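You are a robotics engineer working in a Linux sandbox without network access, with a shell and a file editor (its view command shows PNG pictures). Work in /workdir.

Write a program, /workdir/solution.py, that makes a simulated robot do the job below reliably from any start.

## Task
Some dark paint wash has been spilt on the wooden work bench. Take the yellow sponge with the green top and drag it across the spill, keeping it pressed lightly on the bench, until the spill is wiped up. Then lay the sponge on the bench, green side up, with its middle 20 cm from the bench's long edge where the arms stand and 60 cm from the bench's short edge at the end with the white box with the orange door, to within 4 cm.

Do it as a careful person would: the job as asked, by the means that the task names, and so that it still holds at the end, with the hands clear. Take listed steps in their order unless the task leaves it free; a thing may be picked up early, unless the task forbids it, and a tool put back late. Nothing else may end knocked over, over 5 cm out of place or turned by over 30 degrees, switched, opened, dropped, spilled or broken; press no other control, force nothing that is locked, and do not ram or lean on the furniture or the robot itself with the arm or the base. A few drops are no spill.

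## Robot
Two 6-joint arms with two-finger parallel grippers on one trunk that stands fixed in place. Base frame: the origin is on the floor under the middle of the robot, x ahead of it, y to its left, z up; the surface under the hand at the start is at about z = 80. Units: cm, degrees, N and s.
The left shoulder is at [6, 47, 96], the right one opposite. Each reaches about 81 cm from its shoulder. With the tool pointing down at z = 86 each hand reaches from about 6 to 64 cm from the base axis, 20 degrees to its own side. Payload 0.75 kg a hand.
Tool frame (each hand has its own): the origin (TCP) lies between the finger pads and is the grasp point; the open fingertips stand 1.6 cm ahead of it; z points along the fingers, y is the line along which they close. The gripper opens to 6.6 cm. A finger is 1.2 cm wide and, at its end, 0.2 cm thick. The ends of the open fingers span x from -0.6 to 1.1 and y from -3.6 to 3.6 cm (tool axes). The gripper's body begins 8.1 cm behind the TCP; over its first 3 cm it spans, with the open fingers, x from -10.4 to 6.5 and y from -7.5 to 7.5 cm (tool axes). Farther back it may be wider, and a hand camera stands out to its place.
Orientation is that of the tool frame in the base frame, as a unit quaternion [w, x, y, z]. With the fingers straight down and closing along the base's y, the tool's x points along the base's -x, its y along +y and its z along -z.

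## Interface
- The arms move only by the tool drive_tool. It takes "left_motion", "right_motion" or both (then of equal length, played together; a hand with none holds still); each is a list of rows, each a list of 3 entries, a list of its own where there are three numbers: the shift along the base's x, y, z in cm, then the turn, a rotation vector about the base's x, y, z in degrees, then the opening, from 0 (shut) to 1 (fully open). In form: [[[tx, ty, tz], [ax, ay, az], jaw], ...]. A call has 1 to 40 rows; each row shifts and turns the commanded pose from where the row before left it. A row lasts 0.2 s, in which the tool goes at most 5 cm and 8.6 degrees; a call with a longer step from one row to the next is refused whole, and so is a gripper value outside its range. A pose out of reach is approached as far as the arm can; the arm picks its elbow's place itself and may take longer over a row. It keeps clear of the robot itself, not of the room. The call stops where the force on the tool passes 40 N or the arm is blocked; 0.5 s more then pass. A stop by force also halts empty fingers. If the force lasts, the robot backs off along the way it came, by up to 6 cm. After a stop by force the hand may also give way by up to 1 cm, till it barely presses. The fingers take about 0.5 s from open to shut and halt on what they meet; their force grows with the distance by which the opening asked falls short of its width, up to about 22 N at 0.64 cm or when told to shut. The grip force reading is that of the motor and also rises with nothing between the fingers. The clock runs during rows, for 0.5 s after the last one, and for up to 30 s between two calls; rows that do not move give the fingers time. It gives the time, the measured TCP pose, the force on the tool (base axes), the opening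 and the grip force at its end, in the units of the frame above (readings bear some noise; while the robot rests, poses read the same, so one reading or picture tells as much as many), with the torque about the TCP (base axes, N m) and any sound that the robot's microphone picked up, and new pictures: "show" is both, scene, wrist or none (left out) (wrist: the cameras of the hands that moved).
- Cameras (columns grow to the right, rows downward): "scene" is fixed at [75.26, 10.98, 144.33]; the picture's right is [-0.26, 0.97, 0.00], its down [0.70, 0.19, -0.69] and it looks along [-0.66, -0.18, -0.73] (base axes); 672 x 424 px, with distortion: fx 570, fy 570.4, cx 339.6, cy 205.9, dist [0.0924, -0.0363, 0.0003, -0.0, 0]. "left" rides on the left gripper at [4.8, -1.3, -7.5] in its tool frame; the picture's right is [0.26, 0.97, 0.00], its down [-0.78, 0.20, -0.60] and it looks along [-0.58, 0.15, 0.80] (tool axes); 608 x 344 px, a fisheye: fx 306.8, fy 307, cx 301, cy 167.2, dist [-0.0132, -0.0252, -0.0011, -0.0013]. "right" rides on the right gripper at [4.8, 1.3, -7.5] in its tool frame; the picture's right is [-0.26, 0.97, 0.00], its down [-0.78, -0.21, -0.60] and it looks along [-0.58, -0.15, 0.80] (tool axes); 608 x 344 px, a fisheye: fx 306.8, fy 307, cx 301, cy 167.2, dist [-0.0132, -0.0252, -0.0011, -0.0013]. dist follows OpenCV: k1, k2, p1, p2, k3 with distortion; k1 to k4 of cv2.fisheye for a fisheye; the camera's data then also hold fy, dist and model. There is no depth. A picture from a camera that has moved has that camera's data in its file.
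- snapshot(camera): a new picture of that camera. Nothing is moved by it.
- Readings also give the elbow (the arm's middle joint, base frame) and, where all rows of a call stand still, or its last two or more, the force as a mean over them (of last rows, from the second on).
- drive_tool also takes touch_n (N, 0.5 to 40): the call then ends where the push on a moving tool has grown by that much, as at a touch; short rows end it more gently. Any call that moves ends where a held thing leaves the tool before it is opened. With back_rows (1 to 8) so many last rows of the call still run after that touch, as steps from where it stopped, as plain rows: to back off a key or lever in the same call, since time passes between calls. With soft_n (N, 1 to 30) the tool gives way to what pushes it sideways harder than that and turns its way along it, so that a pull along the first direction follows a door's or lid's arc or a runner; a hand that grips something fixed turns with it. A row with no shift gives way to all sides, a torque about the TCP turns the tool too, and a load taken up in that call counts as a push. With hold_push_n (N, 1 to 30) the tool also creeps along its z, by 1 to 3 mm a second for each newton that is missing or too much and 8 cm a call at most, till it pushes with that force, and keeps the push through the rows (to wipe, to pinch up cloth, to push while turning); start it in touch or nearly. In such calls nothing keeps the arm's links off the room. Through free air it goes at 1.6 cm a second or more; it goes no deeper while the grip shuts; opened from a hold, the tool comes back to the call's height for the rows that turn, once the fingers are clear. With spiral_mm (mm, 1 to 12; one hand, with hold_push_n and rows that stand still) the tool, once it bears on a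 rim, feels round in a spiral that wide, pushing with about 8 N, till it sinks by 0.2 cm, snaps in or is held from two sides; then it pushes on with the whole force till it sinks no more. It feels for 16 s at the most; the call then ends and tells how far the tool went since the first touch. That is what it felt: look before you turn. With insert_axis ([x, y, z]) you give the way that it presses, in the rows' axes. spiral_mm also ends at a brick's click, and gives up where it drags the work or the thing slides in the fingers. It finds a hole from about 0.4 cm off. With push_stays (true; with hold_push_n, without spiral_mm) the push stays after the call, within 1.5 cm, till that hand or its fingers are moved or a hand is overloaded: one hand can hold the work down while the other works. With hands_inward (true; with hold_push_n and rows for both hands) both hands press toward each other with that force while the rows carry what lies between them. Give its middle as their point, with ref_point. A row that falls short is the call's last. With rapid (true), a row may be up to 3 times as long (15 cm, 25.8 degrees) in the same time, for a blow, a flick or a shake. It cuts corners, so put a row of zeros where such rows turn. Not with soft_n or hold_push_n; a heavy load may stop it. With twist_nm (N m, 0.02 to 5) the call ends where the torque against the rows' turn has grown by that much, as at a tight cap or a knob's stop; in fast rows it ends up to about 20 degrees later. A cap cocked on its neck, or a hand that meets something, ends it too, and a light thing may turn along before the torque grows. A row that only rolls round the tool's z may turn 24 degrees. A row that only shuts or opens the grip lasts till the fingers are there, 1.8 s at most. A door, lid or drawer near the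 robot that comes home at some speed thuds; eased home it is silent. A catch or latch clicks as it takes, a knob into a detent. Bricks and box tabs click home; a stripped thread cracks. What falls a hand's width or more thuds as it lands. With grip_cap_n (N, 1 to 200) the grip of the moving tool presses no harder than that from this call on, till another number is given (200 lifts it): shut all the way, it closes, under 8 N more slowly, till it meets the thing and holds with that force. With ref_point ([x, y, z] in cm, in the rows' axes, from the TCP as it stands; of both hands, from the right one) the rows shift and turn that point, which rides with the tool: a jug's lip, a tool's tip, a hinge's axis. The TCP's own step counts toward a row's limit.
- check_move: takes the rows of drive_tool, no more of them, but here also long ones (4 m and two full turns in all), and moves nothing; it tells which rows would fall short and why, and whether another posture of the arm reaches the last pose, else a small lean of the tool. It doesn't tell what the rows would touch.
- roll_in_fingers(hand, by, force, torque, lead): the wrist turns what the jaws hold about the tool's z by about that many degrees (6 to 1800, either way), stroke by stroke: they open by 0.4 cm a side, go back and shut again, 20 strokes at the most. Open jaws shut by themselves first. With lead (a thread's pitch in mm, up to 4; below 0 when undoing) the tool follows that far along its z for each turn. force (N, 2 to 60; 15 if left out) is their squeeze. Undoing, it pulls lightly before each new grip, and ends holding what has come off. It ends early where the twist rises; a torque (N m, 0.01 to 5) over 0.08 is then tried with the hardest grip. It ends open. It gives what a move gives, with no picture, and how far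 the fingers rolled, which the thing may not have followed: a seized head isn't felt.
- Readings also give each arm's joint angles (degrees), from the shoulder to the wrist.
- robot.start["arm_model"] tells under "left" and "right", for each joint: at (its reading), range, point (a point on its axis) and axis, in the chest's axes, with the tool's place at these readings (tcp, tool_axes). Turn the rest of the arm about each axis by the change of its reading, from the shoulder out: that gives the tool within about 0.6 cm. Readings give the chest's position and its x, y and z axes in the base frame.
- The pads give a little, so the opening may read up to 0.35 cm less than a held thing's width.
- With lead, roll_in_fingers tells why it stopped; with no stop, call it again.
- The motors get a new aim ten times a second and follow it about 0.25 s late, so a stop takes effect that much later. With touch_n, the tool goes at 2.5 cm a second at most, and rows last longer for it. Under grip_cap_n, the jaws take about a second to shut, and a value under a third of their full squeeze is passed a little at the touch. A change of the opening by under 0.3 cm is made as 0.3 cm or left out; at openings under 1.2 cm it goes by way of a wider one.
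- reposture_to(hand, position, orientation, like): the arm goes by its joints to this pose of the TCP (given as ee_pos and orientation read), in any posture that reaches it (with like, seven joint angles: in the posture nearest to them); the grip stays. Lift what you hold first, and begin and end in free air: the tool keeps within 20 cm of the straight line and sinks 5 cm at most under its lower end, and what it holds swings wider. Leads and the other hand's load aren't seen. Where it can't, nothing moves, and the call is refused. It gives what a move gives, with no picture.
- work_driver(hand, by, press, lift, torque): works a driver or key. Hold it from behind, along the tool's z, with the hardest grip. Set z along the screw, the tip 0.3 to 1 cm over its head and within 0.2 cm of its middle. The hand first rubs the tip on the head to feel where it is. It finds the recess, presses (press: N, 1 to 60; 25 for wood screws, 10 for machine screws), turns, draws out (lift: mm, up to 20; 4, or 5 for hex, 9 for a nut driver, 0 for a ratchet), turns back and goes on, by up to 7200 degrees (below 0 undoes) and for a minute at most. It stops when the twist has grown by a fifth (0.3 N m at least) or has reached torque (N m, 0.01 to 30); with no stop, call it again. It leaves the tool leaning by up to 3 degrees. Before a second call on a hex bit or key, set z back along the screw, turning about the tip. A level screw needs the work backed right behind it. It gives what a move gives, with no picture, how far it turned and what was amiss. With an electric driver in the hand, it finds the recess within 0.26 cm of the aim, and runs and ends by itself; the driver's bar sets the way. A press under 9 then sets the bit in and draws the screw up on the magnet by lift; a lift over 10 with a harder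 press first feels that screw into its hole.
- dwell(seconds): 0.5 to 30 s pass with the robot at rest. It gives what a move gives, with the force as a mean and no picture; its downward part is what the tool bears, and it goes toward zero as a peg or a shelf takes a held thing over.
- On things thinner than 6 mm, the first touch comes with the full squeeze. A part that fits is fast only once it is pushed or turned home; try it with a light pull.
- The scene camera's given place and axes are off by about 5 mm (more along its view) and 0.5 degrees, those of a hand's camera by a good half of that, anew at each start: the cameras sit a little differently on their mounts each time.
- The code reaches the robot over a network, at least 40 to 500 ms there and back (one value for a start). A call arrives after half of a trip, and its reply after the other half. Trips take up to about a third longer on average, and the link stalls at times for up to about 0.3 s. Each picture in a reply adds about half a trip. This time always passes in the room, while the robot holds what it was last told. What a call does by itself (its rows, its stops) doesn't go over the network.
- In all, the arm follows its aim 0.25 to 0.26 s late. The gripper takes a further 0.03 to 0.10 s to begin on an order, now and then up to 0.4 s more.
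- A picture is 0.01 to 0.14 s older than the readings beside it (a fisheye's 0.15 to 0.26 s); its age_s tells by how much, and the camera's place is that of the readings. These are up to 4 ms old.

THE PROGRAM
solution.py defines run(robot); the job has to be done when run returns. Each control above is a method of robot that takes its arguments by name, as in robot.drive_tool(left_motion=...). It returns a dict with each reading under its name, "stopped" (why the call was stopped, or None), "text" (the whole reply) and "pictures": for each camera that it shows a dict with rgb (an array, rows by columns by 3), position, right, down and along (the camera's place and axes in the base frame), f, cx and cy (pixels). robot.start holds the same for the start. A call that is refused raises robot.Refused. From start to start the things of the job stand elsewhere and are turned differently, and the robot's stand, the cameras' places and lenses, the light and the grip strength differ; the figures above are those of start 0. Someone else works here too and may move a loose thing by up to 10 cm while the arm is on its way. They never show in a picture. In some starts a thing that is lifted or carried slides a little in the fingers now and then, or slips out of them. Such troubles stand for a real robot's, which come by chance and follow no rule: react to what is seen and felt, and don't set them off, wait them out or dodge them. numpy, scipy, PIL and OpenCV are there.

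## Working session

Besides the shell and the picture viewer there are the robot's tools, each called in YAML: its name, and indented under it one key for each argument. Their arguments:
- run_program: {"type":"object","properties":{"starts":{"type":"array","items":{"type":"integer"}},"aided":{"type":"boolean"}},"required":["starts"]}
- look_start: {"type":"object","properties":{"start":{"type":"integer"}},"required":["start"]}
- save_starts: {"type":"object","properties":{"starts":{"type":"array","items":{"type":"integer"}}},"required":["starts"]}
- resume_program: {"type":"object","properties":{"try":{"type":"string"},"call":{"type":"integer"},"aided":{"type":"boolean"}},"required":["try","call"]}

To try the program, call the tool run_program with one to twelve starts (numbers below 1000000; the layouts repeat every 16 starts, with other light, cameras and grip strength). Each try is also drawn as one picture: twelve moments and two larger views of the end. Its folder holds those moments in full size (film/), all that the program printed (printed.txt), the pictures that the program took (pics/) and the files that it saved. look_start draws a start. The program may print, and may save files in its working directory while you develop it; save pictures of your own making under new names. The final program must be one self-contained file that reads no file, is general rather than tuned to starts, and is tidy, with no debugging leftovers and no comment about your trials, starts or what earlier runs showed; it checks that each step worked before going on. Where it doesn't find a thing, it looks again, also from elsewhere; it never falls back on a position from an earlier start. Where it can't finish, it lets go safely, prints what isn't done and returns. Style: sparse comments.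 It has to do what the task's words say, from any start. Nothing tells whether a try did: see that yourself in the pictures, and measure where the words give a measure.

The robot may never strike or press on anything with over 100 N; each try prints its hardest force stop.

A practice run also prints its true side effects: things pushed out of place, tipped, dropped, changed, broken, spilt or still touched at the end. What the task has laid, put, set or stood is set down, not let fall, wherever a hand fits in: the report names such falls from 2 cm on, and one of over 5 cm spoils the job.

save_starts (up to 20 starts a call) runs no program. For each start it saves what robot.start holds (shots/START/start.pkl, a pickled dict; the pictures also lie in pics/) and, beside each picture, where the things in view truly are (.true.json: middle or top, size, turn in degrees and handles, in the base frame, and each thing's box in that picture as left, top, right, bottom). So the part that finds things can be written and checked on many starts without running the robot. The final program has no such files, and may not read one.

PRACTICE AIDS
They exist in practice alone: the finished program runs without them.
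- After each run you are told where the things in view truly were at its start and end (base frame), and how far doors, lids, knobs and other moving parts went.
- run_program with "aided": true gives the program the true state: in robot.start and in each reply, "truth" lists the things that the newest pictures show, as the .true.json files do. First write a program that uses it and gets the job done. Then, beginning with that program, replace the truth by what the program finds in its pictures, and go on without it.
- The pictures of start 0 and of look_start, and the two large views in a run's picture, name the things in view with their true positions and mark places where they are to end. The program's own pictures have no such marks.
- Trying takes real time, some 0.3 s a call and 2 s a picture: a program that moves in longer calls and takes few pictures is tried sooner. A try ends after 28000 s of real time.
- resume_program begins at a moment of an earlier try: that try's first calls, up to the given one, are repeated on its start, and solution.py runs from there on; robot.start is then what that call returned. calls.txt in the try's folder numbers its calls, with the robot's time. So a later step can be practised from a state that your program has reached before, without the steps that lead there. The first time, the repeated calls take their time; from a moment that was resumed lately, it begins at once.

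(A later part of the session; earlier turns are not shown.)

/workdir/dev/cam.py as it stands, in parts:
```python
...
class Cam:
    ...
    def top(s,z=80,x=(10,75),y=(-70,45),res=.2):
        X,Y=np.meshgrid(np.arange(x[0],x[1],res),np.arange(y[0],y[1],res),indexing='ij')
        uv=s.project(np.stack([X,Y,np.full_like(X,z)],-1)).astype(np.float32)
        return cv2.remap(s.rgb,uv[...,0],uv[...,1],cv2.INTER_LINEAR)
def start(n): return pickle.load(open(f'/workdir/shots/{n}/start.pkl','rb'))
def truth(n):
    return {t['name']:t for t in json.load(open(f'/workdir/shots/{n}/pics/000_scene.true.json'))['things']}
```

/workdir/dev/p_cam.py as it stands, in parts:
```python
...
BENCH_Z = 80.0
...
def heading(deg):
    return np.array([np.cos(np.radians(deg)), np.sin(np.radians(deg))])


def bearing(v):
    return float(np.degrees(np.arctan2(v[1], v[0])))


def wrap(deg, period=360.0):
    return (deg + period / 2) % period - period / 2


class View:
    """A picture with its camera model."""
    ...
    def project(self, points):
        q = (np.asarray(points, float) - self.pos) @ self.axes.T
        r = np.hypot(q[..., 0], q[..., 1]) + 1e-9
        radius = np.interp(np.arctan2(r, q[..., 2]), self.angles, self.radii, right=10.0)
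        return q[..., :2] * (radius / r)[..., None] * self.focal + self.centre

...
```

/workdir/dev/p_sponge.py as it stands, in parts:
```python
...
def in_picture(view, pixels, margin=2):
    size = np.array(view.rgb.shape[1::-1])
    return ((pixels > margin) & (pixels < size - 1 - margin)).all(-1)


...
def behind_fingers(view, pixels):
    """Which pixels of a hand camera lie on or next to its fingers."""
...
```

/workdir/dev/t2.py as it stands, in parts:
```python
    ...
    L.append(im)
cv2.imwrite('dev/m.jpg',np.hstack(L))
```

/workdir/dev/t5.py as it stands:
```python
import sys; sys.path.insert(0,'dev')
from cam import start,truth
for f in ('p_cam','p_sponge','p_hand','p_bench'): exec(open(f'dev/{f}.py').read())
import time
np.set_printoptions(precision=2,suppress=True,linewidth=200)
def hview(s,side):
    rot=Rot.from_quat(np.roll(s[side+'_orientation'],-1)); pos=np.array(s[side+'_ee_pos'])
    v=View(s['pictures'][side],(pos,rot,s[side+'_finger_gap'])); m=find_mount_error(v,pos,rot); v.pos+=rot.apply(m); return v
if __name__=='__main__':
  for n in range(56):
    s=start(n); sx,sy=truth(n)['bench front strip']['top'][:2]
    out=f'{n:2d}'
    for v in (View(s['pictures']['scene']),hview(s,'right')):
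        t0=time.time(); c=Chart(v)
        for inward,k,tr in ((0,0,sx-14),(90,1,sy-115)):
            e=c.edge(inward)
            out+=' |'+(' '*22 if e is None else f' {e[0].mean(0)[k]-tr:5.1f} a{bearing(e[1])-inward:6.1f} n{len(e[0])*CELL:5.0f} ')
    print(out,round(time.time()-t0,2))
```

View /workdir/dev/m.png

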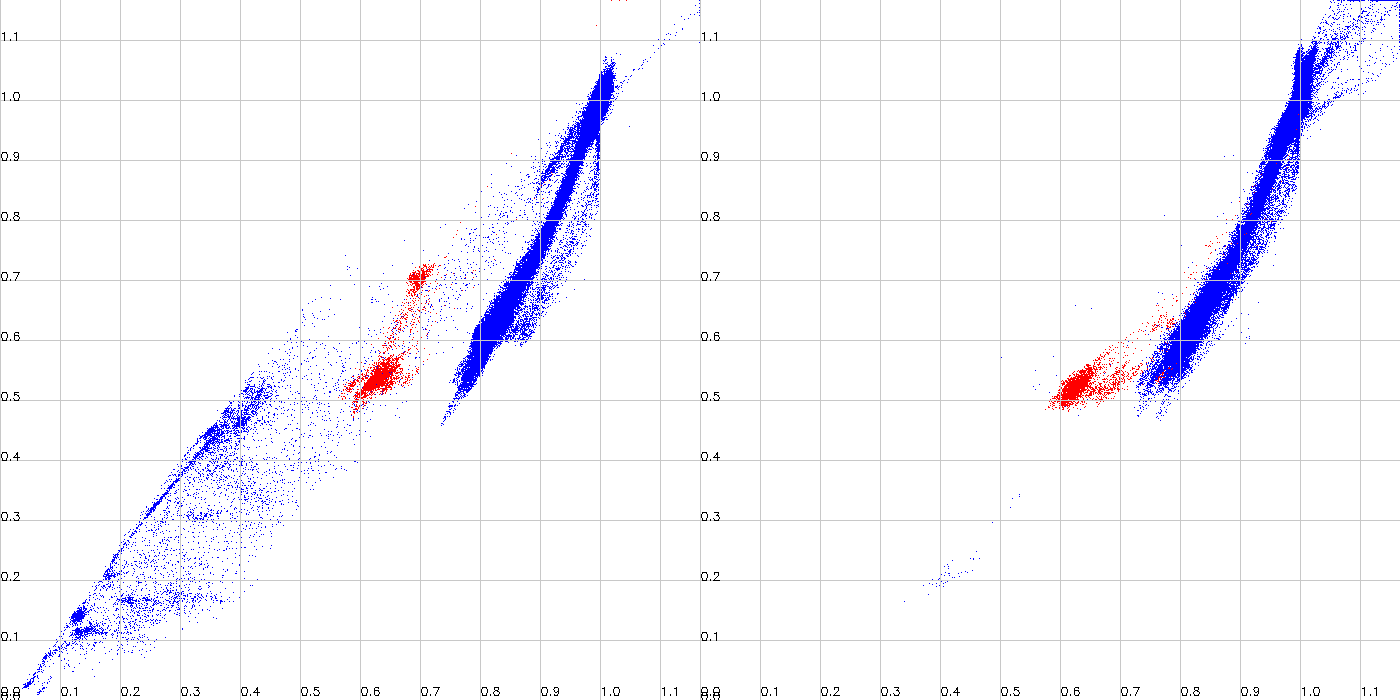

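```bash
cd /workdir; cat > dev/p_bench.py <<'E'


CELL = 0.25
GRID = np.stack(np.meshgrid(np.arange(8, 66, CELL), np.arange(-85, 45, CELL), indexing="ij"), -1)


def grow(mask, radius):
    disc = cv2.getStructuringElement(cv2.MORPH_ELLIPSE, (2 * round(radius / CELL) + 1,) * 2)
    return cv2.dilate(mask.astype(np.uint8), disc) > 0


def shrink(mask, radius):
    return ~grow(~mask, radius)


def patches(mask, least):
    labels, _ = ndimage.label(mask)
    areas = np.bincount(labels.ravel()) * CELL**2
    return [labels == k for k in np.argsort(-areas) if k and areas[k] >= least]


class Chart:
    """A picture laid out flat on the bench top."""

    def __init__(self, view):
        pixels = view.project(np.dstack([GRID, np.full(GRID.shape[:2], BENCH_Z)]))
        self.seen = in_picture(view, pixels) & ~behind_fingers(view, pixels)
        if view.hand is not None:
            self.seen &= np.linalg.norm((pixels - view.centre) / view.focal, axis=-1) < 0.92
        smooth = cv2.GaussianBlur(view.rgb.astype(np.float32), (0, 0), 0.8)
        rgb = cv2.remap(smooth, pixels.astype(np.float32), None, cv2.INTER_LINEAR) * self.seen[..., None]
        colour = np.median(rgb[rgb[..., 0] >= np.percentile(rgb[self.seen][:, 0], 85)], 0)
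        # Shade on the wood is darker but redder, so it hardly shows in twice red less blue.
        tone = np.array([2, 0, -1])
        self.wood = (patches(grow(shrink(rgb @ tone > 0.7 * colour @ tone, 0.5), 0.5), 0) or [~self.seen])[0]

        lit = (self.wood & (rgb[..., 2] > 0.85 * colour[2])).astype(np.float32)
        weight = cv2.GaussianBlur(lit, (0, 0), 6 / CELL)[..., None]
        plain = (cv2.GaussianBlur(rgb * lit[..., None], (0, 0), 6 / CELL) + 0.01 * colour) / (weight + 0.01)
        if colour[0] > 250:
            plain[..., 0] = (plain * [1, 1.12, 1.27]).max(-1)
        self.ratio = rgb / (plain + 1)
        r, g, b = self.ratio.transpose(2, 0, 1)
        self.bare = self.seen & ~grow(self.seen & ((r < 0.42) | (g > 1.25 * r)), 0.75)
        self.paint = self.bare & (g < 0.86) & (self.ratio @ tone < 0.88)

    def edge(self, inward):
        """Points on the bench's straight edge that has the wood toward the heading inward, and its normal."""
        rim = GRID[self.wood & grow(shrink(self.seen, 1.0) & ~self.wood, CELL)]
        best = rim[:0]
        for normal in map(heading, inward + np.arange(-10, 10.1, 0.5)):
            offset = rim @ normal - np.percentile(GRID[self.wood][::5] @ normal, 0.05)
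            best = max(best, rim[np.abs(offset) < 0.4], key=len)
        if len(best) * CELL < 6:
            return None
        normal = np.linalg.svd(best - best.mean(0), full_matrices=False)[2][1]
        normal *= np.sign(normal @ heading(inward))
        return (best, normal) if abs(wrap(bearing(normal) - inward)) < 12 else None

    def spill(self):
        """The largest even, dark patch that lies free on the wood, and whether all of it is in view."""
        for patch in patches(ndimage.binary_fill_holes(shrink(grow(self.paint, 0.25), 0.25)), 10):
            core, ring = shrink(patch, 0.5), grow(patch, 1.75) & ~grow(patch, 0.75)
            if core.sum() < 0.4 * patch.sum() or patch.sum() * CELL**2 > 300:
                continue
            r, g, b = np.median(self.ratio[core], 0)
            even = np.std(self.ratio[core][:, 0]) < 0.1
            free = (self.wood & ring).sum() > max(0.85 * (self.bare & ring).sum(), 0.4 * ring.sum())
            if 0.5 < r < 0.8 and 0.72 < b / r < 1.1 and even and free:
                return patch, self.bare[ring].mean() > 0.97
        return None, False
E
cat > dev/t8.py <<'E'
from t5 import *
L=[]
for n in range(56):
    s=start(n); t=truth(n); sx,sy=t['bench front strip']['top'][:2]
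    out=f'{n:2d}'
    for j,v in enumerate((View(s['pictures']['scene']),hview(s,'right'),hview(s,'left'))):
        c=Chart(v); p,whole=c.spill()
        out+=' | '+('none'.ljust(27) if p is None else f'{GRID[p].mean(0)[0]-sx-3.5:5.1f} {GRID[p].mean(0)[1]-sy+72.5:5.1f} a{p.sum()*CELL**2:4.0f} {"whole" if whole else "part "}    ')
        if j<2 and n<24:
            im=np.clip(c.ratio*200,0,255).astype(np.uint8); im[c.paint]=[255,0,0]
            if p is not None: im[p&~shrink(p,.25)]=[0,0,255]
            im[c.seen&~c.bare]//=2
            L.append(im[::-1,::-1,::-1][20:190,40:330].copy()); cv2.putText(L[-1],f'{n}',(5,16),0,.5,(0,200,0),2)
    print(out)
cv2.imwrite('dev/m.jpg',np.vstack([np.hstack(L[i:i+6]) for i in range(0,len(L),6)]))
E
python dev/t8.py
```

```text
 0 |  -8.5  50.3 a  70 part      |  -0.8   1.8 a  51 whole     |   1.3  -1.4 a  59 part     
 1 |   0.3  -0.7 a  54 whole     |   0.3   1.5 a  52 part      | none                       
 2 |   0.5  -0.1 a  53 whole     |  -2.3   1.9 a  49 part      |  -0.0  -0.0 a  47 part     
 3 |  -0.1   0.1 a  50 whole     |   2.6  -0.7 a  53 whole     | none                       
 4 |  -0.6  -0.7 a  50 whole     |  -0.1   1.0 a  51 whole     |  -0.0   2.3 a  48 part     
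 5 |  -0.4   1.0 a  46 whole     |   0.2   1.4 a  40 part      |   0.5  -0.5 a  47 part     
 6 |  -0.5   0.1 a  51 whole     |   0.9   1.7 a  52 whole     | none                       
 7 |   0.5  -0.3 a  50 whole     |  21.7 -16.8 a  16 whole     | none                       
 8 | -20.1  31.5 a 173 part      |   0.9  -1.9 a  51 whole     |  -0.7   3.4 a  44 part     
 9 |  -0.2  -0.1 a  52 whole     |   0.9   0.5 a  52 whole     |   1.8   0.6 a  22 part     
10 |  -0.2   0.8 a  48 part      |   0.2   1.2 a  51 part      |   0.1   0.8 a  50 part     
11 |   1.1   0.1 a  51 whole     |   1.2   0.4 a  52 whole     |   1.9  -0.5 a  34 part     
12 |   0.9  -0.1 a  54 whole     |   0.1  -0.4 a  52 whole     |   2.8   1.9 a  49 part     
13 |   0.3   0.0 a  52 whole     |   1.3   0.2 a  56 whole     | none                       
14 |   0.6   0.1 a  51 whole     |   2.4   0.1 a  51 part      |   1.6   0.0 a  52 part     
15 |   1.3   0.1 a  49 whole     |  -0.0  -0.3 a  52 part      |  -1.4  -1.1 a  52 part     
16 |   0.9   0.8 a  51 whole     |  -1.3   2.0 a  55 part      |  -1.4  -1.6 a  19 part     
17 |  -0.1   0.7 a  52 whole     |  -0.1   1.1 a  47 part      |  -0.7  -0.4 a  45 whole    
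18 |   0.5   0.8 a  52 whole     |  -2.3   2.0 a  49 part      |  -0.1  -0.4 a  49 part     
19 |  -0.0   0.1 a  52 whole     |   3.2  -0.5 a  56 whole     | none                       
20 |   1.5   0.3 a  53 whole     |   0.9   0.9 a  40 part      |   0.2   2.3 a  48 part     
21 |   0.2   0.1 a  46 part      |   0.5   2.1 a  44 part      | none                       
22 |  -1.2   1.9 a  47 whole     |   0.8   1.7 a  53 part      | none                       
23 |   0.8   0.9 a  52 whole     |   1.4   1.0 a  41 part      |  -0.1   3.5 a  31 part     
24 | -19.2  33.0 a 131 part      |   1.1  -1.9 a  50 part      |  -1.1   2.3 a  31 part     
25 |   0.3   0.8 a  53 whole     |   0.9   0.6 a  53 whole     |   1.0  -1.2 a  47 part     
26 |   0.7   0.8 a  39 part      |   1.1   0.5 a  39 part      |   0.3   0.8 a  50 whole    
27 |  -0.7   0.5 a  47 part      |   1.4   0.8 a  57 part      |   1.6  -1.0 a  44 part     
28 |   1.4  -1.6 a  49 whole     |  -0.1  -0.7 a  43 part      |   1.7   1.6 a  36 part     
29 |  -1.7   1.3 a  48 whole     |   1.1   0.2 a  53 whole     |   1.2   1.9 a  51 part     
30 |   0.8   0.6 a  51 part      |   1.7  -0.4 a  49 part      |   1.0  -0.3 a  45 part     
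31 |  -0.2   0.4 a  52 whole     |   0.1  -0.2 a  51 whole     |   0.6  -0.6 a  24 part     
32 |   0.0   0.7 a  53 whole     |  -1.0   1.9 a  49 whole     |   1.6  -1.6 a  58 part     
33 |   0.6   0.7 a  52 whole     |   0.3   1.3 a  52 part      | none                       
34 |   0.5   0.1 a  52 whole     |  -2.4   1.9 a  48 whole     |  -0.7  -0.6 a  54 part     
35 |   0.1   0.8 a  54 part      |   2.5  -0.6 a  56 whole     | none                       
36 |   0.9   1.0 a  51 whole     |  -0.1   1.2 a  50 part      | none                       
37 |   0.7  -0.0 a  45 whole     |  -0.1   1.7 a  37 part      | none                       
38 |   0.5   0.8 a  50 whole     |   1.0   1.7 a  52 whole     | none                       
39 |   0.9  -0.3 a  52 whole     |   0.7   1.1 a  47 part      | none                       
40 |   1.2   0.4 a  52 part      |   0.9  -2.1 a  50 whole     |   0.4   2.6 a  46 part     
41 |   0.6   0.5 a  51 part      |   0.9   0.5 a  51 whole     | none                       
42 |  -0.7  -0.3 a  53 part      |   0.2   1.0 a  51 whole     |   0.2   0.9 a  50 part     
43 |   0.4   0.7 a  52 whole     |   0.9   0.5 a  36 whole     |   0.6  -0.8 a  53 part     
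44 |   0.1  -0.5 a  54 whole     |   0.0  -0.4 a  50 whole     |   1.6   1.7 a  35 part     
45 |   0.4  -0.3 a  52 whole     |   1.0  -0.0 a  52 whole     | none                       
46 |  -0.2  -0.0 a  51 whole     |   1.9  -0.1 a  49 part      |   1.6   2.0 a  24 part     
47 |   1.4   0.2 a  54 whole     |  -0.1  -0.5 a  50 whole     | none                       
48 |   0.2   0.3 a  49 part      |   0.5   1.0 a  36 part      | none                       
49 |  -0.9   0.8 a  52 whole     |   0.2   1.0 a  50 part      |  -0.4   0.6 a  32 part     
50 |   0.2   0.2 a  53 whole     |  -1.3   2.2 a  51 part      | none                       
51 |   0.0   1.8 a  50 part      |   2.5  -0.9 a  52 part      |   0.4  -3.1 a  61 part     
52 |  -0.3  -0.3 a  54 whole     |  -0.3   1.3 a  51 whole     |   0.2   2.2 a  49 part     
53 |   0.5   1.0 a  46 part      |   0.6   1.7 a  51 part      | none                       
54 |  -0.2   0.3 a  52 whole     |   0.9   1.6 a  50 whole     | none                       
55 |  -0.3   0.6 a  52 part      |   1.2   2.4 a  54 part      | none                       
```

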